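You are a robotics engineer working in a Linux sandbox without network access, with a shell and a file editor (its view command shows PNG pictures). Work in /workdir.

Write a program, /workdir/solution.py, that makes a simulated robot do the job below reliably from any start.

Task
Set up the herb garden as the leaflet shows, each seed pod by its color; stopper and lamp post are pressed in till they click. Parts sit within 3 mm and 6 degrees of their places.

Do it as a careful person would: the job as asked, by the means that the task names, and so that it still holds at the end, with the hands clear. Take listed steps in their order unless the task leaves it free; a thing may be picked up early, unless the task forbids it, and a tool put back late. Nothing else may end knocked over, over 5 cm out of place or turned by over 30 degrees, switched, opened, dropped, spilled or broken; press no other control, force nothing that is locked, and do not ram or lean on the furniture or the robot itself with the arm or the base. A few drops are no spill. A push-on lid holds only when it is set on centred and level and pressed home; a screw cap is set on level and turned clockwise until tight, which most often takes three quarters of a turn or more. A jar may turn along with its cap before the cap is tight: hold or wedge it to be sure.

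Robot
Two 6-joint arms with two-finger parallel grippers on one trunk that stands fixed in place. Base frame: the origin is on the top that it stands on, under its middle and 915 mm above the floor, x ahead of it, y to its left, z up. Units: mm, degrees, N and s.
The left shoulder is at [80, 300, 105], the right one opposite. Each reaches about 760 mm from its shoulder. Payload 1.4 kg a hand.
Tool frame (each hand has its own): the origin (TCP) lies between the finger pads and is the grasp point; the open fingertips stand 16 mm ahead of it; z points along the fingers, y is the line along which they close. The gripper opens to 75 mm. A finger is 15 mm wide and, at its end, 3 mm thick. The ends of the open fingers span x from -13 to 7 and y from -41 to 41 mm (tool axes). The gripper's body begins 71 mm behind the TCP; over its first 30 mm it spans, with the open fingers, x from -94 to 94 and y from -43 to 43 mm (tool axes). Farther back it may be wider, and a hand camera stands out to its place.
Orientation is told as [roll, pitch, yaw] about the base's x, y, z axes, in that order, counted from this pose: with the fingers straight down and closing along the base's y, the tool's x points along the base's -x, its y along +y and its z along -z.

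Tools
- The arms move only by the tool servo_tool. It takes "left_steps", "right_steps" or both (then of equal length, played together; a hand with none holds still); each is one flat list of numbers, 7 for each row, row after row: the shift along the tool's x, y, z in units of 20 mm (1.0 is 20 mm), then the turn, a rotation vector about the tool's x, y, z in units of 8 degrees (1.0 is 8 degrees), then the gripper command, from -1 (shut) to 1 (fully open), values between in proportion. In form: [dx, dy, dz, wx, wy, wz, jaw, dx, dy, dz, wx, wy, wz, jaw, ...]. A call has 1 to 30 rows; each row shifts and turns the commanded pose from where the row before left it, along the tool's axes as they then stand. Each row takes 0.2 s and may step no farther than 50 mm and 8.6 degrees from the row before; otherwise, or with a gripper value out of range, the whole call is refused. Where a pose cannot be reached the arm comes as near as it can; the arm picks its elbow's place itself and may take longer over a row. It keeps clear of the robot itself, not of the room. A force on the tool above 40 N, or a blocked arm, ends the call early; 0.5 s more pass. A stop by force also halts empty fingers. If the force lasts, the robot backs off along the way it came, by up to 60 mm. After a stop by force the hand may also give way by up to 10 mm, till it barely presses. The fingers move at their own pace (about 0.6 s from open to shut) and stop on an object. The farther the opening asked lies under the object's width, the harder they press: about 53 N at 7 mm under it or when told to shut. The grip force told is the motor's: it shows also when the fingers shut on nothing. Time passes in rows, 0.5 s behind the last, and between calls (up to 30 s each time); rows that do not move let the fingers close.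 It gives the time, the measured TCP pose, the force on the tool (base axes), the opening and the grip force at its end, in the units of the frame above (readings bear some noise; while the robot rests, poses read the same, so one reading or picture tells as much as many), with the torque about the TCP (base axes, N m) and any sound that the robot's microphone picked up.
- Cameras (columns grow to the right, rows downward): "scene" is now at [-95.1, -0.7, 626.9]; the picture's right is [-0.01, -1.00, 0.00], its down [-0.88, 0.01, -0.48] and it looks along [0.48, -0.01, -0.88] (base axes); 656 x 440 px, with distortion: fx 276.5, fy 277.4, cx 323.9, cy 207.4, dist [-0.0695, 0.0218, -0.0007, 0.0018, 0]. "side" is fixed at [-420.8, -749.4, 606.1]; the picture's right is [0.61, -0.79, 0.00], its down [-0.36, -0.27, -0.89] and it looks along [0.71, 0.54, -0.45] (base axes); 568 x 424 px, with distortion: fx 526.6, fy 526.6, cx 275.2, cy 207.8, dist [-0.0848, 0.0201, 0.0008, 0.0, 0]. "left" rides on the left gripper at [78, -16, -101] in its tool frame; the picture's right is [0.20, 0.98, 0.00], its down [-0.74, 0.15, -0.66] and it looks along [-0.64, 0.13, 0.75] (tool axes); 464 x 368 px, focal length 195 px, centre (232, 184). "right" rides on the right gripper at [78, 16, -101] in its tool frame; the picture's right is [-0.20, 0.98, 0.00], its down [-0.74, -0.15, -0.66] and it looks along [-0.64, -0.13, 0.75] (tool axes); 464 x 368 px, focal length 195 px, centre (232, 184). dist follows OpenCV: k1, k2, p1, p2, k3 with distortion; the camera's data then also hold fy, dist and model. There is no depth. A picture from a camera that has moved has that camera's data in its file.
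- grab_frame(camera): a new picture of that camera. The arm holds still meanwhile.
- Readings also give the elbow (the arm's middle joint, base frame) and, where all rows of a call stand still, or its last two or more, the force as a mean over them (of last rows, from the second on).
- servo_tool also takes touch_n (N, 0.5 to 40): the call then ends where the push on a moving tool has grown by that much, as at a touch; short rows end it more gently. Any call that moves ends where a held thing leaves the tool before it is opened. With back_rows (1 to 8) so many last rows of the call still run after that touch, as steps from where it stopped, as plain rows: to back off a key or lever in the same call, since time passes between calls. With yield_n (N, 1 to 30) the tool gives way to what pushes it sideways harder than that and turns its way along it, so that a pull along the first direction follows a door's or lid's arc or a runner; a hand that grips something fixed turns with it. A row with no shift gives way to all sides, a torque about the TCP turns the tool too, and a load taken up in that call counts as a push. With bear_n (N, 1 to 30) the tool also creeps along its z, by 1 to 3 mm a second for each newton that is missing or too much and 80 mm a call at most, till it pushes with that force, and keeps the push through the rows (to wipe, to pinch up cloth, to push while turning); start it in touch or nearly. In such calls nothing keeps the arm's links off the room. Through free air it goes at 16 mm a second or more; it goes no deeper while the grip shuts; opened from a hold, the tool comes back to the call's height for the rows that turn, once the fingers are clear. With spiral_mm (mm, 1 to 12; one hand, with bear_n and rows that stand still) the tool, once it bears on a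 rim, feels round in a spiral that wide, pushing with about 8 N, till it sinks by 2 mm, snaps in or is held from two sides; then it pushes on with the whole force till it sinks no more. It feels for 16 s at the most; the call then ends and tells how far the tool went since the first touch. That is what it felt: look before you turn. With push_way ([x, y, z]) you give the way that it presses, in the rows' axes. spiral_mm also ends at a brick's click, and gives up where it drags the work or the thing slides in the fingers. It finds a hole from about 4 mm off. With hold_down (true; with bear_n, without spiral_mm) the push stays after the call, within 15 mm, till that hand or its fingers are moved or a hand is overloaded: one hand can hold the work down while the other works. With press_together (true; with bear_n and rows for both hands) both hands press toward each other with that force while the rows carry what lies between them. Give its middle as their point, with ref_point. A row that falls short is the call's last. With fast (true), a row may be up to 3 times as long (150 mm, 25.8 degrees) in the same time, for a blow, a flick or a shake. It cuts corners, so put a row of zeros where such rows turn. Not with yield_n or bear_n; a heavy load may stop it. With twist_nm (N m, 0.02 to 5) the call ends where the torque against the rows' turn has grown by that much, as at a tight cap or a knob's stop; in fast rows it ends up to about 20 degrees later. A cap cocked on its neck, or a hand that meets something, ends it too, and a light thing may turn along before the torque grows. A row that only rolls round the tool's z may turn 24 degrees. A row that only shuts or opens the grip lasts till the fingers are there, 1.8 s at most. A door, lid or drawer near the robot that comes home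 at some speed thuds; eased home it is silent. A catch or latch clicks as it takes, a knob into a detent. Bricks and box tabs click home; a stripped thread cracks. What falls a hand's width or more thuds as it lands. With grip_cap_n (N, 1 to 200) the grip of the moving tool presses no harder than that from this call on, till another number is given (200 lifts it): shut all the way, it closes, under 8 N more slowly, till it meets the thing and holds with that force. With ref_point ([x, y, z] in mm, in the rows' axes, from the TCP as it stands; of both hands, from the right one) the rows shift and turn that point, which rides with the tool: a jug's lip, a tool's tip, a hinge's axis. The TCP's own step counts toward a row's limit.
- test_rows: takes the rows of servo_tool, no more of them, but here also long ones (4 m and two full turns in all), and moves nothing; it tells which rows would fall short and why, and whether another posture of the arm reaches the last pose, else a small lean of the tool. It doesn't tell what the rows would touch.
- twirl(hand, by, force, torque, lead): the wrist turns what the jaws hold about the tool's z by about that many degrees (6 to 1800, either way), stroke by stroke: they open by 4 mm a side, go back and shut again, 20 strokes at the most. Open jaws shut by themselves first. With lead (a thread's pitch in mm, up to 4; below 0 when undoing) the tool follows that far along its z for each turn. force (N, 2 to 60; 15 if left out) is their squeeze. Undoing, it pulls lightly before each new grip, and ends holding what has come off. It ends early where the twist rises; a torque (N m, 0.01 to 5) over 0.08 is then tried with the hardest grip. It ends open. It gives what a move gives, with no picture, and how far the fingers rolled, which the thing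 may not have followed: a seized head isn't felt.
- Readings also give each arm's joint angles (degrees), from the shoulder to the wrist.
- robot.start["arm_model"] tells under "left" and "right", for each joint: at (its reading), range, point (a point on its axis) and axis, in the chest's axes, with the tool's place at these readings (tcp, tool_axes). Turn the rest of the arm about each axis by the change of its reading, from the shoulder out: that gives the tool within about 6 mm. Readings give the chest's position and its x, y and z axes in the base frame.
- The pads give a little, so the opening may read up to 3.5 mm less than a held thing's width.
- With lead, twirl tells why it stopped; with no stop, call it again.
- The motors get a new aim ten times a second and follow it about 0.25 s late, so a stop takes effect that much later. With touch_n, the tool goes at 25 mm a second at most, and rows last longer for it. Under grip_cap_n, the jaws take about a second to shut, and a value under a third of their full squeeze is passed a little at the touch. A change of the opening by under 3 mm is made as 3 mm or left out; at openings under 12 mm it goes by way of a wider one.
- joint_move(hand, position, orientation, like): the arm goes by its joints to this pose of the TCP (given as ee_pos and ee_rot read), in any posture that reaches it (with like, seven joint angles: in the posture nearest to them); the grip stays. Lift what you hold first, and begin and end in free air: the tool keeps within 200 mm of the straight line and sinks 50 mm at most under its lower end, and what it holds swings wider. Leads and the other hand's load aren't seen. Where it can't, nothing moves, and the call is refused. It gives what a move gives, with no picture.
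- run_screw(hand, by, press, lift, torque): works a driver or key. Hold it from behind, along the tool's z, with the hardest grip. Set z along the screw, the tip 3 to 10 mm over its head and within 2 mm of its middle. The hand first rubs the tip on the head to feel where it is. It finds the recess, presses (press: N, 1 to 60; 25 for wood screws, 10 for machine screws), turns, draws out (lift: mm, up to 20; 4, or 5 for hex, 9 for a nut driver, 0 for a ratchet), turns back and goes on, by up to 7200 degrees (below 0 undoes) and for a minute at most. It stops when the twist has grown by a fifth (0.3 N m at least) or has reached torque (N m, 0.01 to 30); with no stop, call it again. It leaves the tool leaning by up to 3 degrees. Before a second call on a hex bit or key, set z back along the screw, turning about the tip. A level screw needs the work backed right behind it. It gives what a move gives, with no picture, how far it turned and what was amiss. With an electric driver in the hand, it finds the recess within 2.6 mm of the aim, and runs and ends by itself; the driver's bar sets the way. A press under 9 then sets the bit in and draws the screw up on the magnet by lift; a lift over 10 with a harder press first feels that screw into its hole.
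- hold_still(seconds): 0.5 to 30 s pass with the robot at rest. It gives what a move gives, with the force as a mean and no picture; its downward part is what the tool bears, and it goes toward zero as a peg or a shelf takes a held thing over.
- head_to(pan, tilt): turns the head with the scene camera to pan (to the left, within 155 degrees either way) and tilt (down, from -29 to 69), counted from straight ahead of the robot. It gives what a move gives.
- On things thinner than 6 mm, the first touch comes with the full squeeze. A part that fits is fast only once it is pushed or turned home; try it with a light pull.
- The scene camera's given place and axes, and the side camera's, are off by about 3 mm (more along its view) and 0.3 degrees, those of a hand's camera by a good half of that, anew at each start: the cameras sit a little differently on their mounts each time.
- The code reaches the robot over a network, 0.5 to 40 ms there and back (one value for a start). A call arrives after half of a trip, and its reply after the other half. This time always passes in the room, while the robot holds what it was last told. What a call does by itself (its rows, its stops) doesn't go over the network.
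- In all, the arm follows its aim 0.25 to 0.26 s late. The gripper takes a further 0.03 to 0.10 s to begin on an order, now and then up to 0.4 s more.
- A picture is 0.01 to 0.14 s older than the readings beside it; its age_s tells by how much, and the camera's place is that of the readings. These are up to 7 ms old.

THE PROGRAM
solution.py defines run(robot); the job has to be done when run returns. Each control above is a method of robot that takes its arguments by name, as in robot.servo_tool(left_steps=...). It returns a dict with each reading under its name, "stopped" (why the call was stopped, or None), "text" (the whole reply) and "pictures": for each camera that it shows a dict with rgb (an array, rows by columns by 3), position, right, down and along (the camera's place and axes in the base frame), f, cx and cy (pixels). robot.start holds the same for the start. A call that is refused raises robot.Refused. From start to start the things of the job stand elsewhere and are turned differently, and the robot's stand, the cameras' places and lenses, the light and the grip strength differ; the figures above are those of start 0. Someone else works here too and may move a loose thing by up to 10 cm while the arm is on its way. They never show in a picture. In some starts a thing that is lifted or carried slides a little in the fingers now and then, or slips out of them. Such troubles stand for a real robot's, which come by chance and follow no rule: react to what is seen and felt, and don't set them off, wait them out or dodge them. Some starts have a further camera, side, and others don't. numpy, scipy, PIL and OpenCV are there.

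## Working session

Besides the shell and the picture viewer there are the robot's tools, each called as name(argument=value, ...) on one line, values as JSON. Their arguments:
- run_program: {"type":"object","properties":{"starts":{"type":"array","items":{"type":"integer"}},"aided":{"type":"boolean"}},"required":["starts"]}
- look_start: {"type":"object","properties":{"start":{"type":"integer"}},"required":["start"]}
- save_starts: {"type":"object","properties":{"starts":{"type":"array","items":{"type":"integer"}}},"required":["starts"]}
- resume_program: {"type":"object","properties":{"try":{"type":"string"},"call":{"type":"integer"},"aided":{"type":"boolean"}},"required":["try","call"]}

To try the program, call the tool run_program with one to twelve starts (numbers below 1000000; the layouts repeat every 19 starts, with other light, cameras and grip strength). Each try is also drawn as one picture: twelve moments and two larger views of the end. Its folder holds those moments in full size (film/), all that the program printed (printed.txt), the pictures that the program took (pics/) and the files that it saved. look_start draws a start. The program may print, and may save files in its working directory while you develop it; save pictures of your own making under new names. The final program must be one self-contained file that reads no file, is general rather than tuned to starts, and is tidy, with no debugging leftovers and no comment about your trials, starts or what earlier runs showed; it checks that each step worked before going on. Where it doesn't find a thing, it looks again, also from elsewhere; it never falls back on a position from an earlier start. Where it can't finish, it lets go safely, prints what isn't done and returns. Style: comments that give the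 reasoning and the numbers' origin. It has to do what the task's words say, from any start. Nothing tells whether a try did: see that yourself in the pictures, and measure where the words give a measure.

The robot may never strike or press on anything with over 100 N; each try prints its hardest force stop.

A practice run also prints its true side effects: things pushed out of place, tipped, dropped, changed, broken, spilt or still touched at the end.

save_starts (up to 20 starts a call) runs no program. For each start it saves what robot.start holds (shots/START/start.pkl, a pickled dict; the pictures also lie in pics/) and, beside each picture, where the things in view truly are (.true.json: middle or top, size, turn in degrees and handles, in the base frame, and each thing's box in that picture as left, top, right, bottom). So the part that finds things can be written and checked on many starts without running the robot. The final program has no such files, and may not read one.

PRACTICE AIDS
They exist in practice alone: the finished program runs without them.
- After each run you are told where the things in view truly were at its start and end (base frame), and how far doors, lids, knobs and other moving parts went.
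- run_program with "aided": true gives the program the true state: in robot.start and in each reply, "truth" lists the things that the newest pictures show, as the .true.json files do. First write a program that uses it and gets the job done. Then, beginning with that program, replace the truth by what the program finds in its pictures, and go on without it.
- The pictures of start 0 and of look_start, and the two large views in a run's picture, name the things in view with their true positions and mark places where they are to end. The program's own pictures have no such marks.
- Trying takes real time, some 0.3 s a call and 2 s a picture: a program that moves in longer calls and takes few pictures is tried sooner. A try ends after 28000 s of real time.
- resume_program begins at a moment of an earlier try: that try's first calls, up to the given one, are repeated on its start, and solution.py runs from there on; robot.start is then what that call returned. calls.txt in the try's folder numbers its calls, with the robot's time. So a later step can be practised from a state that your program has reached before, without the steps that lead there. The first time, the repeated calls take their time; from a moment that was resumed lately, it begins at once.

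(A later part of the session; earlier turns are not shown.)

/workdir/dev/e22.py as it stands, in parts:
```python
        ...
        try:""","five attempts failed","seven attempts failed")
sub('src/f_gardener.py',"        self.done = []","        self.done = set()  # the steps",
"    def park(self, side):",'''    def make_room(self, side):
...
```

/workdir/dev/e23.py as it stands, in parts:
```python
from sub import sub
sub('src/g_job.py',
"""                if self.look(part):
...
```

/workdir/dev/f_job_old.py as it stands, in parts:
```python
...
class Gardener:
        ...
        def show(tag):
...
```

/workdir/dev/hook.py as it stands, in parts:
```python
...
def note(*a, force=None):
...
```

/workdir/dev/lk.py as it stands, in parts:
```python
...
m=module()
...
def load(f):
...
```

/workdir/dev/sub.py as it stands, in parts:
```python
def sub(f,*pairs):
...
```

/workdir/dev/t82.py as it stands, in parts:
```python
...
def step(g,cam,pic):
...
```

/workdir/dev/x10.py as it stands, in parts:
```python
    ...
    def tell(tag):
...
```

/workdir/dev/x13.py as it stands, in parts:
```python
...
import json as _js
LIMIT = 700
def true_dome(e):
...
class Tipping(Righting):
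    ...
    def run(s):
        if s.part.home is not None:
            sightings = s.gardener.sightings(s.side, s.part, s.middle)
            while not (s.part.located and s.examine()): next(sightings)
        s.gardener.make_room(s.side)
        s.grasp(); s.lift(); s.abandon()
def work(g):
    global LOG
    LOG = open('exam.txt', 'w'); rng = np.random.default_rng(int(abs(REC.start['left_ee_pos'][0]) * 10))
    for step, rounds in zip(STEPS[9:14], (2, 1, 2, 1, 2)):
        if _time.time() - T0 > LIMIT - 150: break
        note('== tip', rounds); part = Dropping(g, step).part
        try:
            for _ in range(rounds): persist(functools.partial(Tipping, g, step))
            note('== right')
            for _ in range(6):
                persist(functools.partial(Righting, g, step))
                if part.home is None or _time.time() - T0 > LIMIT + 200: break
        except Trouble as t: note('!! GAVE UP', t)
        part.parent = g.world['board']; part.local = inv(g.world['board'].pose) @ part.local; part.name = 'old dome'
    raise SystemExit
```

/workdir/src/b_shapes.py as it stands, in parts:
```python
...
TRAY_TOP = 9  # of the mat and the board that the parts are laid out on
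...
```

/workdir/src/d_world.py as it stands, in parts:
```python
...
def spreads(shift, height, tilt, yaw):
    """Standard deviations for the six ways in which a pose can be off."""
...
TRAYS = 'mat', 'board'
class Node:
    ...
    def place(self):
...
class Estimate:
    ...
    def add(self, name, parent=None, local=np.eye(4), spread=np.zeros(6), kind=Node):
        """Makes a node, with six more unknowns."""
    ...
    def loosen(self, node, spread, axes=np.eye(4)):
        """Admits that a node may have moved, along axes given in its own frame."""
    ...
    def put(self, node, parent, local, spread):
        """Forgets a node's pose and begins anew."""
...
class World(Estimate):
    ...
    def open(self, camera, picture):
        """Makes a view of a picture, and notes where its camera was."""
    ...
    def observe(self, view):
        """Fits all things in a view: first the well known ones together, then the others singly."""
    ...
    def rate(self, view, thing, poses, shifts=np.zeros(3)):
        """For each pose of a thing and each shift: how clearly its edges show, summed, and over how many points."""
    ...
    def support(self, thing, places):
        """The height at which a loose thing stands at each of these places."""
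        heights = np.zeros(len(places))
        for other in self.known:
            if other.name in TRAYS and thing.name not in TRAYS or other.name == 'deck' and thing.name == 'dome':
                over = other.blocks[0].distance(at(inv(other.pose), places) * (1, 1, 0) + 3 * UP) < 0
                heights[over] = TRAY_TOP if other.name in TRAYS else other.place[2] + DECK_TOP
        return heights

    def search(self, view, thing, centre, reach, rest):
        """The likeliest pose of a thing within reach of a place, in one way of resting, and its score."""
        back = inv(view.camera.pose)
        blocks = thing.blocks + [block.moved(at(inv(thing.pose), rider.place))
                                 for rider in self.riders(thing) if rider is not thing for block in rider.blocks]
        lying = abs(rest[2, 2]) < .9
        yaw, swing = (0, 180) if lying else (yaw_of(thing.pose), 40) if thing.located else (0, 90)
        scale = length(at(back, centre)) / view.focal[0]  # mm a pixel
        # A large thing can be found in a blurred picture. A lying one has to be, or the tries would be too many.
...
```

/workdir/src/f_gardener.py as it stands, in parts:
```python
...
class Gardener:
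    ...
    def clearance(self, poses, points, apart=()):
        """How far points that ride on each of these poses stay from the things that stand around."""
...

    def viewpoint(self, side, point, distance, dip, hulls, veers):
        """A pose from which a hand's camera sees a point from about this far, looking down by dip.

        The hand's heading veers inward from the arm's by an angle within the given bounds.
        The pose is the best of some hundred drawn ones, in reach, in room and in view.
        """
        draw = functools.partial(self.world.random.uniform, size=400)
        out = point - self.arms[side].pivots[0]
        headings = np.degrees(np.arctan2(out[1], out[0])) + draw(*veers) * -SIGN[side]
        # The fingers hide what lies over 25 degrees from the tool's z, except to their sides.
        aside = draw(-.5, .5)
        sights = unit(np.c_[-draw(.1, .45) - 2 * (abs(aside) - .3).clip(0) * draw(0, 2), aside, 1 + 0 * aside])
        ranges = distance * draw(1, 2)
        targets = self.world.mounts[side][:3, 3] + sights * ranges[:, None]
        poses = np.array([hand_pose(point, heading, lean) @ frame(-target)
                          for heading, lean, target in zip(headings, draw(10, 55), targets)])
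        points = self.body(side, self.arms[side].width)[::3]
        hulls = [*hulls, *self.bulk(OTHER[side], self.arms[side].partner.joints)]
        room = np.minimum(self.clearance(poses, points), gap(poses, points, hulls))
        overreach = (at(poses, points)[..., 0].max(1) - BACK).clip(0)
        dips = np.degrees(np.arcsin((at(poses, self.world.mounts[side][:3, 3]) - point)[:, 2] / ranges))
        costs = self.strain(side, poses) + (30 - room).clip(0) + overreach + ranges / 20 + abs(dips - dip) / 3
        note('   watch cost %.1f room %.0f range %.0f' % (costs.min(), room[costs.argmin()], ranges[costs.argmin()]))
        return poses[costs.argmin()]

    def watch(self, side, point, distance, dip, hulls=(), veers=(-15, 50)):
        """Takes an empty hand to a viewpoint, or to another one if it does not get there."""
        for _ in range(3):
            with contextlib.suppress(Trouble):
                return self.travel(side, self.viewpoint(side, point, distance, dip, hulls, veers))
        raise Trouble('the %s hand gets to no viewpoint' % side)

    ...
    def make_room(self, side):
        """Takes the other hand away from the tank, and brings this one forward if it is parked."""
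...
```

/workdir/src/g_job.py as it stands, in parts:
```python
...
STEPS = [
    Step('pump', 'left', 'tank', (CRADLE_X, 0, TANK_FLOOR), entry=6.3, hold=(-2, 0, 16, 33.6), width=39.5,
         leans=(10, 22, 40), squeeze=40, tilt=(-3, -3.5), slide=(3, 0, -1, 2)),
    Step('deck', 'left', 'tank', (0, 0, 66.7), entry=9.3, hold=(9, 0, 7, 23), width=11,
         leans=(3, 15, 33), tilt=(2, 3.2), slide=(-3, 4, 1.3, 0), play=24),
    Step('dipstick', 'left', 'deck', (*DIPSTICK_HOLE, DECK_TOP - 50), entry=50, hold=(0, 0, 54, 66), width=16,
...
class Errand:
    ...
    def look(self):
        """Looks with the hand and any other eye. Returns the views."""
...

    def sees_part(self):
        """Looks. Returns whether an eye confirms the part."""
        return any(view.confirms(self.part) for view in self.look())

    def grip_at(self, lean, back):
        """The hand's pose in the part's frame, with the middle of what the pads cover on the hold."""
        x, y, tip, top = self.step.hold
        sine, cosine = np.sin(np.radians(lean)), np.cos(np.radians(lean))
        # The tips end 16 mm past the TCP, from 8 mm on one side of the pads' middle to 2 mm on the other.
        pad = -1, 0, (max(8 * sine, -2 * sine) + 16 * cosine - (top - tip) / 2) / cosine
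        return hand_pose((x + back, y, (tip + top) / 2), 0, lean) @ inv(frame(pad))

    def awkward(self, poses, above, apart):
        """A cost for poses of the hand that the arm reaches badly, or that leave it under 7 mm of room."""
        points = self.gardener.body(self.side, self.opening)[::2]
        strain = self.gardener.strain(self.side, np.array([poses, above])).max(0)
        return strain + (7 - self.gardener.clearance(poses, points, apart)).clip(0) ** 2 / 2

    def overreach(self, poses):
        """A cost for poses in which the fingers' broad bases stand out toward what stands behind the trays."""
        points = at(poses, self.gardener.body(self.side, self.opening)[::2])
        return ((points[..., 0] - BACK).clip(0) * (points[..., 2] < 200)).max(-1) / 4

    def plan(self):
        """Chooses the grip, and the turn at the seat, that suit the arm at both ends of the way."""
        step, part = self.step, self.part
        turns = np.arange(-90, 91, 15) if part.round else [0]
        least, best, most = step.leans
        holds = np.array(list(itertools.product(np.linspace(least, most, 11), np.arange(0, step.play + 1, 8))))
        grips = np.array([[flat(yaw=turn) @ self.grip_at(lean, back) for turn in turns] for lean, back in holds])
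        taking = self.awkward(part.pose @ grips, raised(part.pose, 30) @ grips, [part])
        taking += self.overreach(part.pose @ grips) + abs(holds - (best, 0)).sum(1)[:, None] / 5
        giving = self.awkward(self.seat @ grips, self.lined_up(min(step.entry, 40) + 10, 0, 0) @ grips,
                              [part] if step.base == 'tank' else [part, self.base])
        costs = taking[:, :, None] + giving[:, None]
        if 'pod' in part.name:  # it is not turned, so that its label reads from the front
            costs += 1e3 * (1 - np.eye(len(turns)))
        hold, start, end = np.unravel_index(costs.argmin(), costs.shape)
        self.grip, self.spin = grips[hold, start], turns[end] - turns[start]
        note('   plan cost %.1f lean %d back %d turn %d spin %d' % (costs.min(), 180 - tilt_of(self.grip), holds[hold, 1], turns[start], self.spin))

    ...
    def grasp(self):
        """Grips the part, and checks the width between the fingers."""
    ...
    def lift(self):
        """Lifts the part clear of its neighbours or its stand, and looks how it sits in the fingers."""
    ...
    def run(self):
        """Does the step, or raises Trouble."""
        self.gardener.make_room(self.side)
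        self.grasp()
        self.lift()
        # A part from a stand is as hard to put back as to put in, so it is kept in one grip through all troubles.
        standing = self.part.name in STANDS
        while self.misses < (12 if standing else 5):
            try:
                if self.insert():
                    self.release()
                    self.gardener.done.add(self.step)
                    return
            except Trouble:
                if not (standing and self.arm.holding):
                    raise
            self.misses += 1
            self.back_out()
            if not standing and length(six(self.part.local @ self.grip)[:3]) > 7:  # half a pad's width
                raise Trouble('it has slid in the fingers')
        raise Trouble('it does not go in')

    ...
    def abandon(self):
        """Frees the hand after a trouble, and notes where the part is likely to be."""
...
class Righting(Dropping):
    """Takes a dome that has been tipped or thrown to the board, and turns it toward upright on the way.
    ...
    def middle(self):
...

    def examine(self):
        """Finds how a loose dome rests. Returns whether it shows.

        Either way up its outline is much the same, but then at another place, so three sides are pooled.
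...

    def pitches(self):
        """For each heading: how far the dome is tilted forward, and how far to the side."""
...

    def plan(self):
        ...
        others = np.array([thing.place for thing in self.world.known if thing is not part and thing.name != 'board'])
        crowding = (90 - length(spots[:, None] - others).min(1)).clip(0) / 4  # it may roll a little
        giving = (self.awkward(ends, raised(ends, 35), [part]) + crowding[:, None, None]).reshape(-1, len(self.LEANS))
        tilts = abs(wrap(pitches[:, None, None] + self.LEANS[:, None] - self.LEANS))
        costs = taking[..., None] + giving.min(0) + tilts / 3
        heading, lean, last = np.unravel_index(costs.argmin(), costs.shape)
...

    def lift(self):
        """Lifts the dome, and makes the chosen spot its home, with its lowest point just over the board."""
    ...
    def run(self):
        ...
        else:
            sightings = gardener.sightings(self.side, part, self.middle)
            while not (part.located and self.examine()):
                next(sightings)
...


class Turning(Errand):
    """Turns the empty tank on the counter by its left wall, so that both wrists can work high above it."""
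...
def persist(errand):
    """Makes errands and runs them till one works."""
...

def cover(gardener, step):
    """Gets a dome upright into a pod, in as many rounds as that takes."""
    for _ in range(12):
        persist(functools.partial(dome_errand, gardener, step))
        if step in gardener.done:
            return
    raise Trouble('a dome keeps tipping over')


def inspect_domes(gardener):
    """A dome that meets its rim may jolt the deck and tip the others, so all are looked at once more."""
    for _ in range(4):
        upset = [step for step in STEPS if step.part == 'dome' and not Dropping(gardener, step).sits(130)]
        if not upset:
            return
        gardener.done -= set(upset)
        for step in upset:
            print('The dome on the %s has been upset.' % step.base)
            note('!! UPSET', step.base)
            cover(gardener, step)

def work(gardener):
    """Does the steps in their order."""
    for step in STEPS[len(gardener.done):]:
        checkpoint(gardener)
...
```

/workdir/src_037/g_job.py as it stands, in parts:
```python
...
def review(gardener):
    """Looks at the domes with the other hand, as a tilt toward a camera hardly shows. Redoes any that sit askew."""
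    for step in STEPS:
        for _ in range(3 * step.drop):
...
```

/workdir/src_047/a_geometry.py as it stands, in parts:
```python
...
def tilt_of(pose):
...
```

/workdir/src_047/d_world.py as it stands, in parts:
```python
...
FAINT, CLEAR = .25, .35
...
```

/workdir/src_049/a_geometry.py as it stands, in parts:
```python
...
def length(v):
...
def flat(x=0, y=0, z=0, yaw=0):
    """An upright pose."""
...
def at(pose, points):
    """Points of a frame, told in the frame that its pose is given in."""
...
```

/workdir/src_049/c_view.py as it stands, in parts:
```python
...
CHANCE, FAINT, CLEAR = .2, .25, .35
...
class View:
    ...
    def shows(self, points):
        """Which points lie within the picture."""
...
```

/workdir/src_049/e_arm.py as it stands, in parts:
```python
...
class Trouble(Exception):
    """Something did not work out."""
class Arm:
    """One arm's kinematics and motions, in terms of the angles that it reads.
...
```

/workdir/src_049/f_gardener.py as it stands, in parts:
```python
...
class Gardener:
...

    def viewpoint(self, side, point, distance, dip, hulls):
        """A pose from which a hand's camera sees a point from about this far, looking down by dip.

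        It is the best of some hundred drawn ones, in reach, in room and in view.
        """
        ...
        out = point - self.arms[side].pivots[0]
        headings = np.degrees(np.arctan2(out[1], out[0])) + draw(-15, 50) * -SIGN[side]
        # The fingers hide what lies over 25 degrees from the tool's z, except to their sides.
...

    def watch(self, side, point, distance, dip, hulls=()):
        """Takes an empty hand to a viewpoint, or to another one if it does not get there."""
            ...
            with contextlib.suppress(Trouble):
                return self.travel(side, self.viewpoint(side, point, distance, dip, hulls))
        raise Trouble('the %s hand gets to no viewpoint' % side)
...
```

```bash
cd /workdir && cat dev/t96.py; grep -n 'text:\|TROUBLE\|GAVE' runs/051_start301/out.txt | cut -c1-220 | head -20; ls runs/051_start300/lk | sort -n | tr '\n' ' '
```

```text
import sys; sys.path.insert(0,'dev')
from lk import *
import pickle
L=sys.argv[1:]
tiles=[]
for k in L:
    r,c=k.split(':'); z,cam,pic,truth,px=pickle.load(open('runs/%s/lk/%s.pkl'%(r,c),'rb')); rgb=cv2.imdecode(pic['rgb'],1)
    t=max((t for t in truth if 'dome' in t['name']),key=lambda t:t['tilt'])
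    b=t.get('box') or list(t['boxes'].values())[0] if ('box' in t or 'boxes' in t) else None
    if True:
        v=m.View({**pic,'rgb':rgb}); u=v.pixels(m.at(m.inv(v.told),np.array(t['centre'],float))); b=[u[0],u[1],u[0],u[1]]
    if isinstance(b,dict): b=list(b.values())[0]
    cx,cy=int((b[0]+b[2])/2),int((b[1]+b[3])/2); im=cv2.getRectSubPix(rgb,(90,90),(cx,cy))
    im=cv2.resize(im[::-1,::-1,::-1],(300,300),interpolation=cv2.INTER_CUBIC); cv2.putText(im,'%s t%d'%(k[-11:],t['tilt']),(2,14),0,.5,(0,0,255),1); tiles.append(im)
while len(tiles)%4: tiles.append(tiles[0]*0)
cv2.imwrite('v/a.png',np.vstack([np.hstack(tiles[i:i+4]) for i in range(0,len(tiles),4)]))
138:!! TROUBLE the dome cannot be found
146:      text: stops so far: 1, the hardest at 40 N | stopped in row 30 (right hand): the force on the tool passed its limit at 40 N (the readings are from after the stop); the commanded pose is now the measured one
147:      text: stops so far: 1, the hardest at 40 N
148:      text: stops so far: 1, the hardest at 40 N
150:      text: stops so far: 1, the hardest at 40 N
155:      text: right hand out of reach, approached as far as the arm can: row 21 (row 21: the arm would meet the other arm; short by 12.0 mm and 1.0 degrees) | stops so far: 2, the hardest at 40 N | stopped in row 21 (r
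156:      text: stops so far: 2, the hardest at 40 N
157:      text: stops so far: 2, the hardest at 40 N
159:      text: stops so far: 2, the hardest at 40 N
161:      text: stops so far: 3, the hardest at 40 N | stopped in row 24 (right hand): the arm was blocked (hand on something outside); the commanded pose is now the measured one
162:      text: stops so far: 3, the hardest at 40 N
163:      text: stops so far: 3, the hardest at 40 N
165:      text: stops so far: 3, the hardest at 40 N
166:!! TROUBLE the right hand gets to no viewpoint
167:      text: stops so far: 3, the hardest at 40 N
168:      text: stops so far: 3, the hardest at 40 N
169:      text: stops so far: 3, the hardest at 40 N
170:      text: stops so far: 3, the hardest at 40 N
172:      text: stops so far: 3, the hardest at 40 N
175:      text: stops so far: 3, the hardest at 40 N
9.pkl 11.pkl 15.pkl 17.pkl 21.pkl 23.pkl 26.pkl 29.pkl 36.pkl 38.pkl 40.pkl 42.pkl 44.pkl 48.pkl 50.pkl 53.pkl 60.pkl 62.pkl 65.pkl 68.pkl 70.pkl 74.pkl 76.pkl 79.pkl 86.pkl 88.pkl 91.pkl 93.pkl 95.pkl 99.pkl 101.pkl 103.pkl 110.pkl 112.pkl 115.pkl 117.pkl 119.pkl 121.pkl 123.pkl 125.pkl 127.pkl 130.pkl 132.pkl 134.pkl 136.pkl 140.pkl 142.pkl 144.pkl 
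```

```bash
cd /workdir && export PYTHONPATH=/workdir/dev && O=$(ls -d dev/src_049 src_049 2>/dev/null | head -1) && cp -r src dev/src_051 && cp $O/f_gardener.py src/f_gardener.py && python - <<'E'
from sub import sub
sub('src/f_gardener.py',
'def viewpoint(self, side, point, distance, dip, hulls):','def viewpoint(self, side, point, distance, dip, hulls, veers):',
'''        It is the best of some hundred drawn ones''','''        The hand's heading veers inward from the arm's by an angle within the given bounds.
        The pose is the best of some hundred drawn ones''',
'draw(-15, 50)','draw(*veers)',
'def watch(self, side, point, distance, dip, hulls=()):','def watch(self, side, point, distance, dip, hulls=(), veers=(-15, 50)):',
'distance, dip, hulls))','distance, dip, hulls, veers))')
sub('src/d_world.py',
'def search(self, view, thing, centre, reach, rest):','def search(self, view, thing, centre, reach, rest=np.eye(4)):',
'''        heights = np.zeros(len(places))
        for other in self.known:
            if other.name in TRAYS and thing.name not in TRAYS or other.name == 'deck' and thing.name == 'dome':
''','''        heights, fallen = np.zeros(len(places)), thing.name == 'dome' and thing.home is not None
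        for other in self.known:
            if other.name in TRAYS and thing.name not in TRAYS or other.name == 'deck' and fallen:
''')
s=open('src/g_job.py').read()
a=s.index('    def examine(self):'); b=s.index('    def pitches(self):')
s=s[:a]+'''    def sees_part(self):
        """Looks. One view cannot confirm a tipped dome's faint outline, so the fingers are left to tell."""
        self.look()
        return True

    def examine(self):
        """Finds how a loose dome rests. Returns whether it shows.

        Either way up its outline is much the same, but then at another place, so three sides are pooled.
        """
        gardener, world, part, sums = self.gardener, self.world, self.part, 0
        if not part.located or self.middle[1] > 170:  # beyond that, this hand would meet the other arm
            return False
        shifts = np.mgrid[-12:13, -12:13, :1].reshape(3, -1).T
        for veer in (0, -50, 50):
            gardener.make_room(self.side)
            gardener.watch(self.side, self.middle, 130, 40, veers=(veer - 15, veer + 15))
            part.located = False  # so that it does not sway the fit of the other things
            view = gardener.look(self.side)
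            if not veer:  # it may have rolled, so it is first sought standing and lying
                pose, score = max((world.search(view, part, self.middle, 70, rest) for rest in self.LOOSE[:2]),
                                  key=lambda found: found[1])
                note('   sought %.2f' % score)
                if score < CLEAR:
                    return False
                part.local = pose
                stand = flat(*self.middle[:2], *world.support(part, self.middle[None]))
            sums += world.rate(view, part, stand @ self.LOOSE, shifts)
            part.located = True
        # The outline that explains the most edges wins. By the mean, an inverted dome would pass as upright.
        gains = sums[0] - CHANCE / 3 * sums[1]
        rest, shift = np.unravel_index(gains.argmax(), gains.shape)
        world.put(part, None, flat(*shifts[shift]) @ stand @ self.LOOSE[rest], np.zeros(6))
        world.loosen(part, spreads(1.5, .3, 0, 0), part.level)
        note('   examined tilt %.0f way %d' % (tilt_of(part.pose), (rest - 1) % 24 * 15), self.middle, shifts[shift], [round(float(gains[a:b].max())) for a, b in ((0, 1), (1, 25), (25, 49), (49, 73))], 'clear %.2f' % (sums[0] / sums[1].clip(60)).max())
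        self.show('examined')
        free = gardener.clearance(np.eye(4), self.middle[None], [part]) > 3  # else they are another thing's edges
        return free and (sums[0] / sums[1].clip(60)).max() > CLEAR

'''+s[b:]
a=s.index('''        else:
            sightings = gardener.sightings(self.side, part, self.middle)'''); b=s.index('class Turning')
s=s[:a]+'''        else:
            last, sightings = part.pose, gardener.sightings(self.side, part, self.middle)
            while not self.examine():
                part.local = last  # so that false finds do not lead the search astray
                next(sightings)
            if part.pose[2, 2] > .99 and part.place[2] < 2 * TRAY_TOP:
                part.home = None
                return
        gardener.make_room(self.side)
        self.grasp()
        self.lift()
        self.abandon()


'''+s[b:]
a=s.index('def cover(gardener'); b=s.index('def work(gardener')
s=s[:a]+'''def cover(gardener, step):
    """Gets a dome upright into a pod, or finds it so. Returns whether that took more than one round."""
    gardener.done.discard(step)
    for rounds in range(10):
        persist(functools.partial(dome_errand, gardener, step))
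        if step in gardener.done:
            return rounds > 0
    raise Trouble('a dome keeps tipping over')


def inspect_domes(gardener):
    """A dome that meets its rim may jolt the deck and tip the others, so all are looked at once more."""
    for _ in range(3):
        note('== inspect')
        if not any([cover(gardener, step) for step in STEPS if step.part == 'dome']):
            return


'''+s[b:]
open('src/g_job.py','w').write(s)
sub('src/g_job.py',
'for step in STEPS[len(gardener.done):]:','for step in STEPS:',
'crowding = (90 - length(spots[:, None] - others).min(1)).clip(0) / 4  # it may roll a little','crowding = (90 - length(spots[:, None] - others).min(1)).clip(0) ** 2 / 100  # it may roll a little',
'costs = taking[..., None] + giving.min(0) + tilts / 3','costs = taking[..., None] + giving.min(0) + tilts / 3 + 25 * (tilts > 35)',
'''                gardener.done.add(self.step)
                return
        else:
''','''                gardener.done.add(self.step)
                return
            print('The dome on the %s is not upright.' % self.step.base)
        else:
''')
sub('dev/x13.py',
'''            sightings = s.gardener.sightings(s.side, s.part, s.middle)
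            while not (s.part.located and s.examine()): next(sightings)
''','''            last, sightings = s.part.pose, s.gardener.sightings(s.side, s.part, s.middle)
            while not s.examine(): s.part.local = last; next(sightings)
''',
'LIMIT = 700','''LIMIT = 840
Righting.SPOTS = [(x, y, TRAY_TOP) for x in (-25, -15) for y in (-130, 130)]
_cmd = Arm.command
def _limited(a, *p, **k):
    if _time.time() - T0 > LIMIT: raise SystemExit
    return _cmd(a, *p, **k)
Arm.command = _limited''',
'zip(STEPS[9:14], (2, 1, 2, 1, 2))','zip(STEPS[9:14], (1, 1))',
'if _time.time() - T0 > LIMIT - 150: break','pass')
E
grep -n "'board': \[" -A3 src/b_shapes.py; grep -n "def clearance" -A10 src/f_gardener.py | head -3; grep -n "def at" -A4 src/a_geometry.py; python build.py exp=x13
cat > dev/t103.py <<'E'
from lk import *
import time
g,cam,pic,truth=load('051_start300:60')
print('board',g.world['board'].place,[ (t.name,t.place.round()) for t in g.world.known if t.name in('dome','hood')])
part=min((t for t in g.world.things if t.name=='dome'),key=lambda t:t.located)
print(g.clearance(np.eye(4),np.array([[449.,-431,25]]),[part]),g.clearance(np.eye(4),np.array([[314.,-337,24]]),[part]))
v=g.world.open(cam,pic); g.world.observe(v); t=time.time()
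for rest in m.Righting.LOOSE[:2]:
    p,s=g.world.search(v,part,np.array([300.,-330,23]),70,rest); print(m.at(p,14*m.UP),s,time.time()-t)
E
cd dev && python t103.py
```

```text
145:    'board': [Block((135, 150), (0, 7.2), radius=15, edges='tb', solid=False, tone='wood')],
146-    'pump': [
147-        Block((16.7, 19.7), (0, 33.6), radius=2.6, bevel=2.6, tone='black', shade=-1),
148-        disc(5, (33.6, 46), bevel=1.8, tone='blue')],
134:    def clearance(self, poses, points, apart=()):
135-        """How far points that ride on each of these poses stay from the things that stand around."""
136-        points = at(poses, points)
72:def at(pose, points):
73-    """Points of a frame, told in the frame that its pose is given in."""
74-    points = np.asarray(points, float)
75-    moved = points @ np.swapaxes(pose[..., :3, :3], -1, -2)
76-    return moved + (pose[..., None, :3, 3] if points.ndim > 1 else pose[..., :3, 3])
2268 lines
Traceback (most recent call last):
  File "/workdir/dev/t103.py", line 1, in <module>
    from lk import *
  File "/workdir/dev/lk.py", line 2, in <module>
    import sys,glob,pickle,types,re,numpy as np,cv2
ModuleNotFoundError: No module named 'cv2'
```

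```bash
cd /workdir/dev && python t103.py
```

```text
board [ 353.5 -429.6    0.3] [('hood', array([ 360., -429.,    9.])), ('dome', array([ 312., -369.,    9.])), ('dome', array([ 312., -429.,    9.])), ('dome', array([ 316., -488.,    9.])), ('dome', array([ 310., -549.,    8.]))]
-4.035072683981369 15.0
[ 326.4 -341.8   23. ] 0.5285627707935556 0.1525580883026123
[ 319.2 -339.5   24. ] 0.6900028591507068 0.931922435760498
```

```bash
cd /workdir && sed -i 's/for x in (-25, -15) for y in (-130, 130)/for x in (-42, -25) for y in (-120, 120)/' dev/x13.py && grep -n 'SPOTS\|LIMIT' dev/x13.py && python build.py exp=x13
```

```text
4:LIMIT = 840
5:Righting.SPOTS = [(x, y, TRAY_TOP) for x in (-42, -25) for y in (-120, 120)]
8:    if _time.time() - T0 > LIMIT: raise SystemExit
42:                if part.home is None or _time.time() - T0 > LIMIT + 200: break
2268 lines
```

run_program(starts=[300,301,302,303,304,305,306,307,308,309], aided=true)

```text
start 300: the program ran to its end; ended at 412 s after 147 calls; force stops 0; side effects: none; picture: runs/052_start300/film.png
truly, at the start (base frame, mm): herb garden tank middle [321.0, 32.0, 38.0], turned -102.0 degrees; water pump middle [374.0, 256.0, 32.0], turned -88.0 degrees; pod deck middle [256.0, 351.0, 21.0], turned -88.0 degrees; basil seed pod middle [246.0, -430.0, 33.0], turned -90.0 degrees; clear dome middle [311.0, -311.0, 23.0], turned -90.0 degrees; chili seed pod middle [245.0, -550.0, 33.0], turned -90.0 degrees; clear dome middle [310.0, -371.0, 23.0], turned -90.0 degrees; dill seed pod middle [248.0, -310.0, 33.0], turned -90.0 degrees; clear dome middle [309.0, -431.0, 23.0], turned -90.0 degrees; thyme seed pod middle [247.0, -370.0, 33.0], turned -90.0 degrees; clear dome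 middle [309.0, -491.0, 23.0], turned -90.0 degrees; mint seed pod middle [246.0, -490.0, 33.0], turned -90.0 degrees; clear dome middle [308.0, -551.0, 23.0], turned -90.0 degrees; orange dipstick middle [368.0, 395.0, 42.0], turned -88.0 degrees; grow lamp hood middle [417.0, -432.0, 26.0], turned -90.0 degrees; teal filler stopper middle [371.0, 331.0, 21.0], turned -88.0 degrees
truly, at the end (base frame, mm): herb garden tank middle [321.0, 32.0, 38.0], turned -102.0 degrees; water pump middle [374.0, 256.0, 32.0], turned -88.0 degrees; pod deck middle [256.0, 351.0, 21.0], turned -88.0 degrees; basil seed pod middle [246.0, -430.0, 33.0], turned -90.0 degrees; clear dome middle [346.0, -308.0, 23.0], turned -110.0 degrees; chili seed pod middle [245.0, -550.0, 33.0], turned -90.0 degrees; clear dome middle [310.0, -371.0, 23.0], turned -90.0 degrees; dill seed pod middle [248.0, -310.0, 33.0], turned -90.0 degrees; clear dome middle [309.0, -431.0, 23.0], turned -90.0 degrees; thyme seed pod middle [247.0, -370.0, 33.0], turned -90.0 degrees; clear dome middle [309.0, -491.0, 23.0], turned -90.0 degrees; mint seed pod middle [246.0, -490.0, 33.0], turned -90.0 degrees; clear dome middle [308.0, -551.0, 23.0], turned -90.0 degrees; orange dipstick middle [368.0, 395.0, 42.0], turned -88.0 degrees; grow lamp hood middle [417.0, -432.0, 26.0], turned -90.0 degrees; teal filler stopper middle [371.0, 331.0, 21.0], turned -88.0 degrees
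Trouble with the dome: the dome cannot be found
calls 147 real 840 cpu 105

start 301: the program ran to its end; ended at 393 s after 139 calls; force stops 0; side effects: none; picture: runs/052_start301/film.png
truly, at the start (base frame, mm): herb garden tank middle [305.0, 48.0, 38.0], turned -91.0 degrees; water pump middle [324.0, 250.0, 32.0], turned -91.0 degrees; pod deck middle [212.0, 352.0, 21.0], turned -91.0 degrees; basil seed pod middle [260.0, -420.0, 33.0], turned -89.0 degrees; clear dome middle [321.0, -299.0, 23.0], turned -89.0 degrees; chili seed pod middle [262.0, -540.0, 33.0], turned -89.0 degrees; clear dome middle [322.0, -359.0, 23.0], turned -89.0 degrees; dill seed pod middle [258.0, -300.0, 33.0], turned -89.0 degrees; clear dome middle [323.0, -419.0, 23.0], turned -89.0 degrees; thyme seed pod middle [259.0, -360.0, 33.0], turned -89.0 degrees; clear dome middle [324.0, -479.0, 23.0], turned -89.0 degrees; mint seed pod middle [261.0, -480.0, 33.0], turned -89.0 degrees; clear dome middle [325.0, -539.0, 23.0], turned -89.0 degrees; orange dipstick middle [327.0, 390.0, 42.0], turned -91.0 degrees; grow lamp hood middle [431.0, -418.0, 26.0], turned -89.0 degrees; teal filler stopper middle [326.0, 325.0, 21.0], turned -91.0 degrees
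truly, at the end (base frame, mm): herb garden tank middle [305.0, 48.0, 38.0], turned -91.0 degrees; water pump middle [324.0, 250.0, 32.0], turned -91.0 degrees; pod deck middle [212.0, 352.0, 21.0], turned -91.0 degrees; basil seed pod middle [260.0, -420.0, 33.0], turned -89.0 degrees; clear dome middle [351.0, -290.0, 23.0], turned -76.0 degrees; chili seed pod middle [262.0, -540.0, 33.0], turned -89.0 degrees; clear dome middle [308.0, -296.0, 23.0], turned -18.0 degrees; dill seed pod middle [258.0, -300.0, 33.0], turned -89.0 degrees; clear dome middle [323.0, -419.0, 23.0], turned -89.0 degrees; thyme seed pod middle [259.0, -360.0, 33.0], turned -89.0 degrees; clear dome middle [324.0, -479.0, 23.0], turned -89.0 degrees; mint seed pod middle [261.0, -480.0, 33.0], turned -89.0 degrees; clear dome middle [325.0, -539.0, 23.0], turned -89.0 degrees; orange dipstick middle [327.0, 390.0, 42.0], turned -91.0 degrees; grow lamp hood middle [431.0, -418.0, 26.0], turned -89.0 degrees; teal filler stopper middle [326.0, 325.0, 21.0], turned -91.0 degrees
calls 139 real 841 cpu 93

start 302: the program ran to its end; ended at 394 s after 144 calls; force stops 0; side effects: none; picture: runs/052_start302/film.png
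truly, at the start (base frame, mm): herb garden tank middle [330.0, 44.0, 38.0], turned -86.0 degrees; water pump middle [366.0, 260.0, 32.0], turned -93.0 degrees; pod deck middle [258.0, 366.0, 21.0], turned -93.0 degrees; basil seed pod middle [249.0, -427.0, 33.0], turned -82.0 degrees; clear dome middle [294.0, -299.0, 23.0], turned -82.0 degrees; chili seed pod middle [266.0, -546.0, 33.0], turned -82.0 degrees; clear dome middle [303.0, -359.0, 23.0], turned -82.0 degrees; dill seed pod middle [232.0, -308.0, 33.0], turned -82.0 degrees; clear dome middle [312.0, -418.0, 23.0], turned -82.0 degrees; thyme seed pod middle [241.0, -368.0, 33.0], turned -82.0 degrees; clear dome middle [320.0, -477.0, 23.0], turned -82.0 degrees; mint seed pod middle [258.0, -486.0, 33.0], turned -82.0 degrees; clear dome middle [329.0, -537.0, 23.0], turned -82.0 degrees; orange dipstick middle [374.0, 399.0, 42.0], turned -93.0 degrees; grow lamp hood middle [418.0, -403.0, 26.0], turned -82.0 degrees; teal filler stopper middle [370.0, 334.0, 21.0], turned -93.0 degrees
truly, at the end (base frame, mm): herb garden tank middle [330.0, 44.0, 38.0], turned -86.0 degrees; water pump middle [366.0, 260.0, 32.0], turned -93.0 degrees; pod deck middle [258.0, 366.0, 21.0], turned -93.0 degrees; basil seed pod middle [249.0, -427.0, 33.0], turned -82.0 degrees; clear dome middle [295.0, -297.0, 23.0], turned -102.0 degrees; chili seed pod middle [266.0, -546.0, 33.0], turned -82.0 degrees; clear dome middle [303.0, -359.0, 23.0], turned -82.0 degrees; dill seed pod middle [232.0, -308.0, 33.0], turned -82.0 degrees; clear dome middle [312.0, -418.0, 23.0], turned -82.0 degrees; thyme seed pod middle [241.0, -368.0, 33.0], turned -82.0 degrees; clear dome middle [320.0, -477.0, 23.0],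 turned -82.0 degrees; mint seed pod middle [258.0, -486.0, 33.0], turned -82.0 degrees; clear dome middle [329.0, -537.0, 23.0], turned -82.0 degrees; orange dipstick middle [374.0, 399.0, 42.0], turned -93.0 degrees; grow lamp hood middle [418.0, -403.0, 26.0], turned -82.0 degrees; teal filler stopper middle [370.0, 334.0, 21.0], turned -93.0 degrees
calls 144 real 846 cpu 85

start 303: the program ran to its end; ended at 286 s after 101 calls; force stops 0; side effects: none; picture: runs/052_start303/film.png
truly, at the start (base frame, mm): herb garden tank middle [298.0, 46.0, 38.0], turned -97.0 degrees; water pump middle [340.0, 245.0, 32.0], turned -95.0 degrees; pod deck middle [236.0, 355.0, 21.0], turned -95.0 degrees; basil seed pod middle [255.0, -430.0, 33.0], turned -90.0 degrees; clear dome middle [318.0, -310.0, 23.0], turned -90.0 degrees; chili seed pod middle [255.0, -550.0, 33.0], turned -90.0 degrees; clear dome middle [318.0, -370.0, 23.0], turned -90.0 degrees; dill seed pod middle [255.0, -310.0, 33.0], turned -90.0 degrees; clear dome middle [318.0, -430.0, 23.0], turned -90.0 degrees; thyme seed pod middle [255.0, -370.0, 33.0], turned -90.0 degrees; clear dome middle [318.0, -490.0, 23.0], turned -90.0 degrees; mint seed pod middle [255.0, -490.0, 33.0], turned -90.0 degrees; clear dome middle [318.0, -550.0, 23.0], turned -90.0 degrees; orange dipstick middle [353.0, 384.0, 42.0], turned -95.0 degrees; grow lamp hood middle [425.0, -430.0, 26.0], turned -90.0 degrees; teal filler stopper middle [347.0, 319.0, 21.0], turned -95.0 degrees
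truly, at the end (base frame, mm): herb garden tank middle [298.0, 46.0, 38.0], turned -97.0 degrees; water pump middle [340.0, 245.0, 32.0], turned -95.0 degrees; pod deck middle [236.0, 355.0, 21.0], turned -95.0 degrees; basil seed pod middle [255.0, -430.0, 33.0], turned -90.0 degrees; clear dome middle [339.0, -304.0, 23.0], turned -99.0 degrees; chili seed pod middle [255.0, -550.0, 33.0], turned -90.0 degrees; clear dome middle [294.0, -550.0, 23.0], turned 18.0 degrees; dill seed pod middle [255.0, -310.0, 33.0], turned -90.0 degrees; clear dome middle [318.0, -430.0, 23.0], turned -90.0 degrees; thyme seed pod middle [255.0, -370.0, 33.0], turned -90.0 degrees; clear dome middle [318.0, -490.0, 23.0], turned -90.0 degrees; mint seed pod middle [255.0, -490.0, 33.0], turned -90.0 degrees; clear dome middle [354.0, -567.0, 23.0], turned -89.0 degrees; orange dipstick middle [353.0, 384.0, 42.0], turned -95.0 degrees; grow lamp hood middle [426.0, -430.0, 26.0], turned -90.0 degrees; teal filler stopper middle [347.0, 319.0, 21.0], turned -95.0 degrees
calls 101 real 674 cpu 53

start 304: the program ran to its end; ended at 301 s after 103 calls; force stops 0; side effects: none; picture: runs/052_start304/film.png
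truly, at the start (base frame, mm): herb garden tank middle [320.0, 60.0, 38.0], turned -88.0 degrees; water pump middle [352.0, 261.0, 32.0], turned -96.0 degrees; pod deck middle [248.0, 371.0, 21.0], turned -96.0 degrees; basil seed pod middle [262.0, -426.0, 33.0], turned -87.0 degrees; clear dome middle [319.0, -303.0, 23.0], turned -87.0 degrees; chili seed pod middle [268.0, -546.0, 33.0], turned -87.0 degrees; clear dome middle [322.0, -363.0, 23.0], turned -87.0 degrees; dill seed pod middle [256.0, -307.0, 33.0], turned -87.0 degrees; clear dome middle [325.0, -423.0, 23.0], turned -87.0 degrees; thyme seed pod middle [259.0, -366.0, 33.0], turned -87.0 degrees; clear dome middle [328.0, -483.0, 23.0], turned -87.0 degrees; mint seed pod middle [265.0, -486.0, 33.0], turned -87.0 degrees; clear dome middle [331.0, -543.0, 23.0], turned -87.0 degrees; orange dipstick middle [366.0, 400.0, 42.0], turned -96.0 degrees; grow lamp hood middle [432.0, -418.0, 26.0], turned -87.0 degrees; teal filler stopper middle [359.0, 335.0, 21.0], turned -96.0 degrees
truly, at the end (base frame, mm): herb garden tank middle [320.0, 60.0, 38.0], turned -88.0 degrees; water pump middle [352.0, 261.0, 32.0], turned -96.0 degrees; pod deck middle [248.0, 371.0, 21.0], turned -96.0 degrees; basil seed pod middle [262.0, -426.0, 33.0], turned -87.0 degrees; clear dome middle [284.0, -340.0, 23.0], turned -90.0 degrees; chili seed pod middle [268.0, -546.0, 33.0], turned -87.0 degrees; clear dome middle [331.0, -306.0, 23.0], turned -10.0 degrees; dill seed pod middle [298.0, -312.0, 25.0], turned 41.0 degrees; clear dome middle [325.0, -423.0, 23.0], turned -87.0 degrees; thyme seed pod middle [259.0, -368.0, 33.0], turned -88.0 degrees; clear dome middle [328.0, -483.0, 23.0], turned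 -87.0 degrees; mint seed pod middle [265.0, -486.0, 33.0], turned -87.0 degrees; clear dome middle [331.0, -543.0, 23.0], turned -87.0 degrees; orange dipstick middle [366.0, 400.0, 42.0], turned -96.0 degrees; grow lamp hood middle [432.0, -418.0, 26.0], turned -87.0 degrees; teal filler stopper middle [359.0, 335.0, 21.0], turned -96.0 degrees
calls 103 real 671 cpu 59

start 305: the program ran to its end; ended at 402 s after 142 calls; force stops 0; side effects: none; picture: runs/052_start305/film.png
truly, at the start (base frame, mm): herb garden tank middle [315.0, 49.0, 38.0], turned -92.0 degrees; water pump middle [379.0, 249.0, 32.0], turned -89.0 degrees; pod deck middle [263.0, 347.0, 21.0], turned -89.0 degrees; basil seed pod middle [250.0, -423.0, 33.0], turned -93.0 degrees; clear dome middle [319.0, -306.0, 23.0], turned -93.0 degrees; chili seed pod middle [243.0, -543.0, 33.0], turned -93.0 degrees; clear dome middle [315.0, -366.0, 23.0], turned -93.0 degrees; dill seed pod middle [256.0, -303.0, 33.0], turned -93.0 degrees; clear dome middle [312.0, -426.0, 23.0], turned -93.0 degrees; thyme seed pod middle [253.0, -363.0, 33.0], turned -93.0 degrees; clear dome middle [309.0, -486.0, 23.0], turned -93.0 degrees; mint seed pod middle [246.0, -483.0, 33.0], turned -93.0 degrees; clear dome middle [306.0, -546.0, 23.0], turned -93.0 degrees; orange dipstick middle [376.0, 389.0, 42.0], turned -89.0 degrees; grow lamp hood middle [420.0, -432.0, 26.0], turned -93.0 degrees; teal filler stopper middle [378.0, 324.0, 21.0], turned -89.0 degrees
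truly, at the end (base frame, mm): herb garden tank middle [315.0, 49.0, 38.0], turned -92.0 degrees; water pump middle [379.0, 249.0, 32.0], turned -89.0 degrees; pod deck middle [263.0, 347.0, 21.0], turned -89.0 degrees; basil seed pod middle [250.0, -423.0, 33.0], turned -93.0 degrees; clear dome middle [331.0, -320.0, 24.0], turned -94.0 degrees; chili seed pod middle [243.0, -543.0, 33.0], turned -93.0 degrees; clear dome middle [315.0, -366.0, 23.0], turned -93.0 degrees; dill seed pod middle [363.0, -317.0, 25.0], turned -12.0 degrees; clear dome middle [312.0, -426.0, 23.0], turned -93.0 degrees; thyme seed pod middle [253.0, -363.0, 33.0], turned -93.0 degrees; clear dome middle [309.0, -486.0, 23.0], turned -93.0 degrees; mint seed pod middle [246.0, -483.0, 33.0], turned -93.0 degrees; clear dome middle [306.0, -546.0, 23.0], turned -93.0 degrees; orange dipstick middle [376.0, 389.0, 42.0], turned -89.0 degrees; grow lamp hood middle [420.0, -432.0, 26.0], turned -93.0 degrees; teal filler stopper middle [378.0, 324.0, 21.0], turned -89.0 degrees
calls 142 real 843 cpu 89

start 306: the program ran to its end; ended at 380 s after 134 calls; force stops 0; side effects: none; picture: runs/052_start306/film.png
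truly, at the start (base frame, mm): herb garden tank middle [305.0, 37.0, 38.0], turned -101.0 degrees; water pump middle [310.0, 249.0, 32.0], turned -101.0 degrees; pod deck middle [217.0, 368.0, 21.0], turned -101.0 degrees; basil seed pod middle [246.0, -432.0, 33.0], turned -85.0 degrees; clear dome middle [297.0, -307.0, 23.0], turned -85.0 degrees; chili seed pod middle [257.0, -552.0, 33.0], turned -85.0 degrees; clear dome middle [303.0, -367.0, 23.0], turned -85.0 degrees; dill seed pod middle [235.0, -313.0, 33.0], turned -85.0 degrees; clear dome middle [308.0, -426.0, 23.0], turned -85.0 degrees; thyme seed pod middle [240.0, -372.0, 33.0], turned -85.0 degrees; clear dome middle [314.0, -486.0, 23.0], turned -85.0 degrees; mint seed pod middle [251.0, -492.0, 33.0], turned -85.0 degrees; clear dome middle [320.0, -546.0, 23.0], turned -85.0 degrees; orange dipstick middle [336.0, 386.0, 42.0], turned -101.0 degrees; grow lamp hood middle [416.0, -416.0, 26.0], turned -85.0 degrees; teal filler stopper middle [324.0, 322.0, 21.0], turned -101.0 degrees
truly, at the end (base frame, mm): herb garden tank middle [305.0, 37.0, 38.0], turned -101.0 degrees; water pump middle [310.0, 249.0, 32.0], turned -101.0 degrees; pod deck middle [217.0, 368.0, 21.0], turned -101.0 degrees; basil seed pod middle [246.0, -432.0, 33.0], turned -85.0 degrees; clear dome middle [319.0, -290.0, 23.0], turned -57.0 degrees; chili seed pod middle [257.0, -552.0, 33.0], turned -85.0 degrees; clear dome middle [292.0, -317.0, 23.0], turned -115.0 degrees; dill seed pod middle [233.0, -313.0, 33.0], turned -84.0 degrees; clear dome middle [309.0, -426.0, 23.0], turned -85.0 degrees; thyme seed pod middle [239.0, -378.0, 33.0], turned -88.0 degrees; clear dome middle [314.0, -486.0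, 23.0], turned -85.0 degrees; mint seed pod middle [251.0, -492.0, 33.0], turned -85.0 degrees; clear dome middle [320.0, -546.0, 23.0], turned -85.0 degrees; orange dipstick middle [336.0, 386.0, 42.0], turned -101.0 degrees; grow lamp hood middle [416.0, -416.0, 26.0], turned -85.0 degrees; teal filler stopper middle [324.0, 322.0, 21.0], turned -101.0 degrees
calls 134 real 850 cpu 79

start 307: the program ran to its end; ended at 252 s after 91 calls; force stops 0; side effects: garden dome1 on the floor; picture: runs/052_start307/film.png
truly, at the start (base frame, mm): herb garden tank middle [322.0, 39.0, 38.0], turned -80.0 degrees; water pump middle [335.0, 252.0, 32.0], turned -94.0 degrees; pod deck middle [228.0, 360.0, 21.0], turned -94.0 degrees; basil seed pod middle [245.0, -433.0, 33.0], turned -87.0 degrees; clear dome middle [302.0, -310.0, 23.0], turned -87.0 degrees; chili seed pod middle [250.0, -553.0, 33.0], turned -87.0 degrees; clear dome middle [305.0, -370.0, 23.0], turned -87.0 degrees; dill seed pod middle [239.0, -313.0, 33.0], turned -87.0 degrees; clear dome middle [308.0, -430.0, 23.0], turned -87.0 degrees; thyme seed pod middle [242.0, -373.0, 33.0], turned -87.0 degrees; clear dome middle [311.0, -490.0, 23.0], turned -87.0 degrees; mint seed pod middle [248.0, -493.0, 33.0], turned -87.0 degrees; clear dome middle [313.0, -550.0, 23.0], turned -87.0 degrees; orange dipstick middle [345.0, 392.0, 42.0], turned -94.0 degrees; grow lamp hood middle [415.0, -425.0, 26.0], turned -87.0 degrees; teal filler stopper middle [340.0, 327.0, 21.0], turned -94.0 degrees
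truly, at the end (base frame, mm): herb garden tank middle [322.0, 39.0, 38.0], turned -80.0 degrees; water pump middle [335.0, 252.0, 32.0], turned -94.0 degrees; pod deck middle [228.0, 360.0, 21.0], turned -94.0 degrees; basil seed pod middle [245.0, -433.0, 33.0], turned -87.0 degrees; clear dome middle [328.0, -302.0, 23.0], turned -89.0 degrees; chili seed pod middle [250.0, -553.0, 33.0], turned -87.0 degrees; clear dome middle [159.0, -907.0, -900.0], turned -162.0 degrees; dill seed pod middle [239.0, -313.0, 33.0], turned -87.0 degrees; clear dome middle [308.0, -430.0, 23.0], turned -87.0 degrees; thyme seed pod middle [242.0, -373.0, 33.0], turned -87.0 degrees; clear dome middle [311.0, -490.0, 23.0], turned -87.0 degrees; mint seed pod middle [248.0, -493.0, 33.0], turned -87.0 degrees; clear dome middle [297.0, -545.0, 23.0], turned -92.0 degrees; orange dipstick middle [345.0, 392.0, 42.0], turned -94.0 degrees; grow lamp hood middle [415.0, -425.0, 26.0], turned -87.0 degrees; teal filler stopper middle [340.0, 327.0, 21.0], turned -94.0 degrees
calls 91 real 536 cpu 49

start 308: the program ran to its end; ended at 405 s after 145 calls; force stops 0; side effects: garden dome1 is still touched; picture: runs/052_start308/film.png
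truly, at the start (base frame, mm): herb garden tank middle [314.0, 45.0, 38.0], turned -90.0 degrees; water pump middle [375.0, 249.0, 32.0], turned -91.0 degrees; pod deck middle [263.0, 352.0, 21.0], turned -91.0 degrees; basil seed pod middle [245.0, -413.0, 33.0], turned -91.0 degrees; clear dome middle [310.0, -295.0, 23.0], turned -91.0 degrees; chili seed pod middle [243.0, -533.0, 33.0], turned -91.0 degrees; clear dome middle [309.0, -355.0, 23.0], turned -91.0 degrees; dill seed pod middle [247.0, -293.0, 33.0], turned -91.0 degrees; clear dome middle [308.0, -415.0, 23.0], turned -91.0 degrees; thyme seed pod middle [246.0, -353.0, 33.0], turned -91.0 degrees; clear dome middle [307.0, -475.0, 23.0], turned -91.0 degrees; mint seed pod middle [244.0, -473.0, 33.0], turned -91.0 degrees; clear dome middle [306.0, -535.0, 23.0], turned -91.0 degrees; orange dipstick middle [378.0, 389.0, 42.0], turned -91.0 degrees; grow lamp hood middle [416.0, -416.0, 26.0], turned -91.0 degrees; teal filler stopper middle [377.0, 324.0, 21.0], turned -91.0 degrees
truly, at the end (base frame, mm): herb garden tank middle [314.0, 45.0, 38.0], turned -90.0 degrees; water pump middle [375.0, 249.0, 32.0], turned -91.0 degrees; pod deck middle [263.0, 352.0, 21.0], turned -91.0 degrees; basil seed pod middle [245.0, -413.0, 33.0], turned -91.0 degrees; clear dome middle [340.0, -285.0, 23.0], turned -95.0 degrees; chili seed pod middle [243.0, -533.0, 33.0], turned -91.0 degrees; clear dome middle [308.0, -294.0, 25.0], turned -69.0 degrees; dill seed pod middle [247.0, -293.0, 33.0], turned -91.0 degrees; clear dome middle [308.0, -415.0, 23.0], turned -91.0 degrees; thyme seed pod middle [246.0, -353.0, 33.0], turned -91.0 degrees; clear dome middle [307.0, -475.0, 23.0],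 turned -91.0 degrees; mint seed pod middle [244.0, -473.0, 33.0], turned -91.0 degrees; clear dome middle [306.0, -535.0, 23.0], turned -91.0 degrees; orange dipstick middle [378.0, 389.0, 42.0], turned -91.0 degrees; grow lamp hood middle [416.0, -416.0, 26.0], turned -91.0 degrees; teal filler stopper middle [377.0, 324.0, 21.0], turned -91.0 degrees
calls 145 real 842 cpu 85

start 309: the program ran to its end; ended at 412 s after 151 calls; force stops 0; side effects: none; picture: runs/052_start309/film.png
truly, at the start (base frame, mm): herb garden tank middle [307.0, 27.0, 38.0], turned -109.0 degrees; water pump middle [378.0, 258.0, 32.0], turned -88.0 degrees; pod deck middle [260.0, 354.0, 21.0], turned -88.0 degrees; basil seed pod middle [238.0, -413.0, 33.0], turned -91.0 degrees; clear dome middle [304.0, -295.0, 23.0], turned -91.0 degrees; chili seed pod middle [236.0, -533.0, 33.0], turned -91.0 degrees; clear dome middle [303.0, -355.0, 23.0], turned -91.0 degrees; dill seed pod middle [241.0, -293.0, 33.0], turned -91.0 degrees; clear dome middle [301.0, -415.0, 23.0], turned -91.0 degrees; thyme seed pod middle [240.0, -353.0, 33.0], turned -91.0 degrees; clear dome middle [300.0, -475.0, 23.0], turned -91.0 degrees; mint seed pod middle [237.0, -473.0, 33.0], turned -91.0 degrees; clear dome middle [299.0, -534.0, 23.0], turned -91.0 degrees; orange dipstick middle [373.0, 398.0, 42.0], turned -88.0 degrees; grow lamp hood middle [409.0, -417.0, 26.0], turned -91.0 degrees; teal filler stopper middle [375.0, 333.0, 21.0], turned -88.0 degrees
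truly, at the end (base frame, mm): herb garden tank middle [307.0, 27.0, 38.0], turned -109.0 degrees; water pump middle [378.0, 258.0, 32.0], turned -88.0 degrees; pod deck middle [260.0, 354.0, 21.0], turned -88.0 degrees; basil seed pod middle [238.0, -413.0, 33.0], turned -91.0 degrees; clear dome middle [313.0, -290.0, 23.0], turned -36.0 degrees; chili seed pod middle [236.0, -533.0, 33.0], turned -91.0 degrees; clear dome middle [303.0, -355.0, 23.0], turned -91.0 degrees; dill seed pod middle [241.0, -293.0, 33.0], turned -91.0 degrees; clear dome middle [301.0, -415.0, 23.0], turned -91.0 degrees; thyme seed pod middle [240.0, -353.0, 33.0], turned -91.0 degrees; clear dome middle [300.0, -475.0, 23.0], turned -91.0 degrees; mint seed pod middle [237.0, -473.0, 33.0], turned -91.0 degrees; clear dome middle [299.0, -534.0, 23.0], turned -91.0 degrees; orange dipstick middle [373.0, 398.0, 42.0], turned -88.0 degrees; grow lamp hood middle [409.0, -417.0, 26.0], turned -91.0 degrees; teal filler stopper middle [375.0, 333.0, 21.0], turned -88.0 degrees
Trouble with the dome: the dome cannot be found
calls 151 real 844 cpu 98
```

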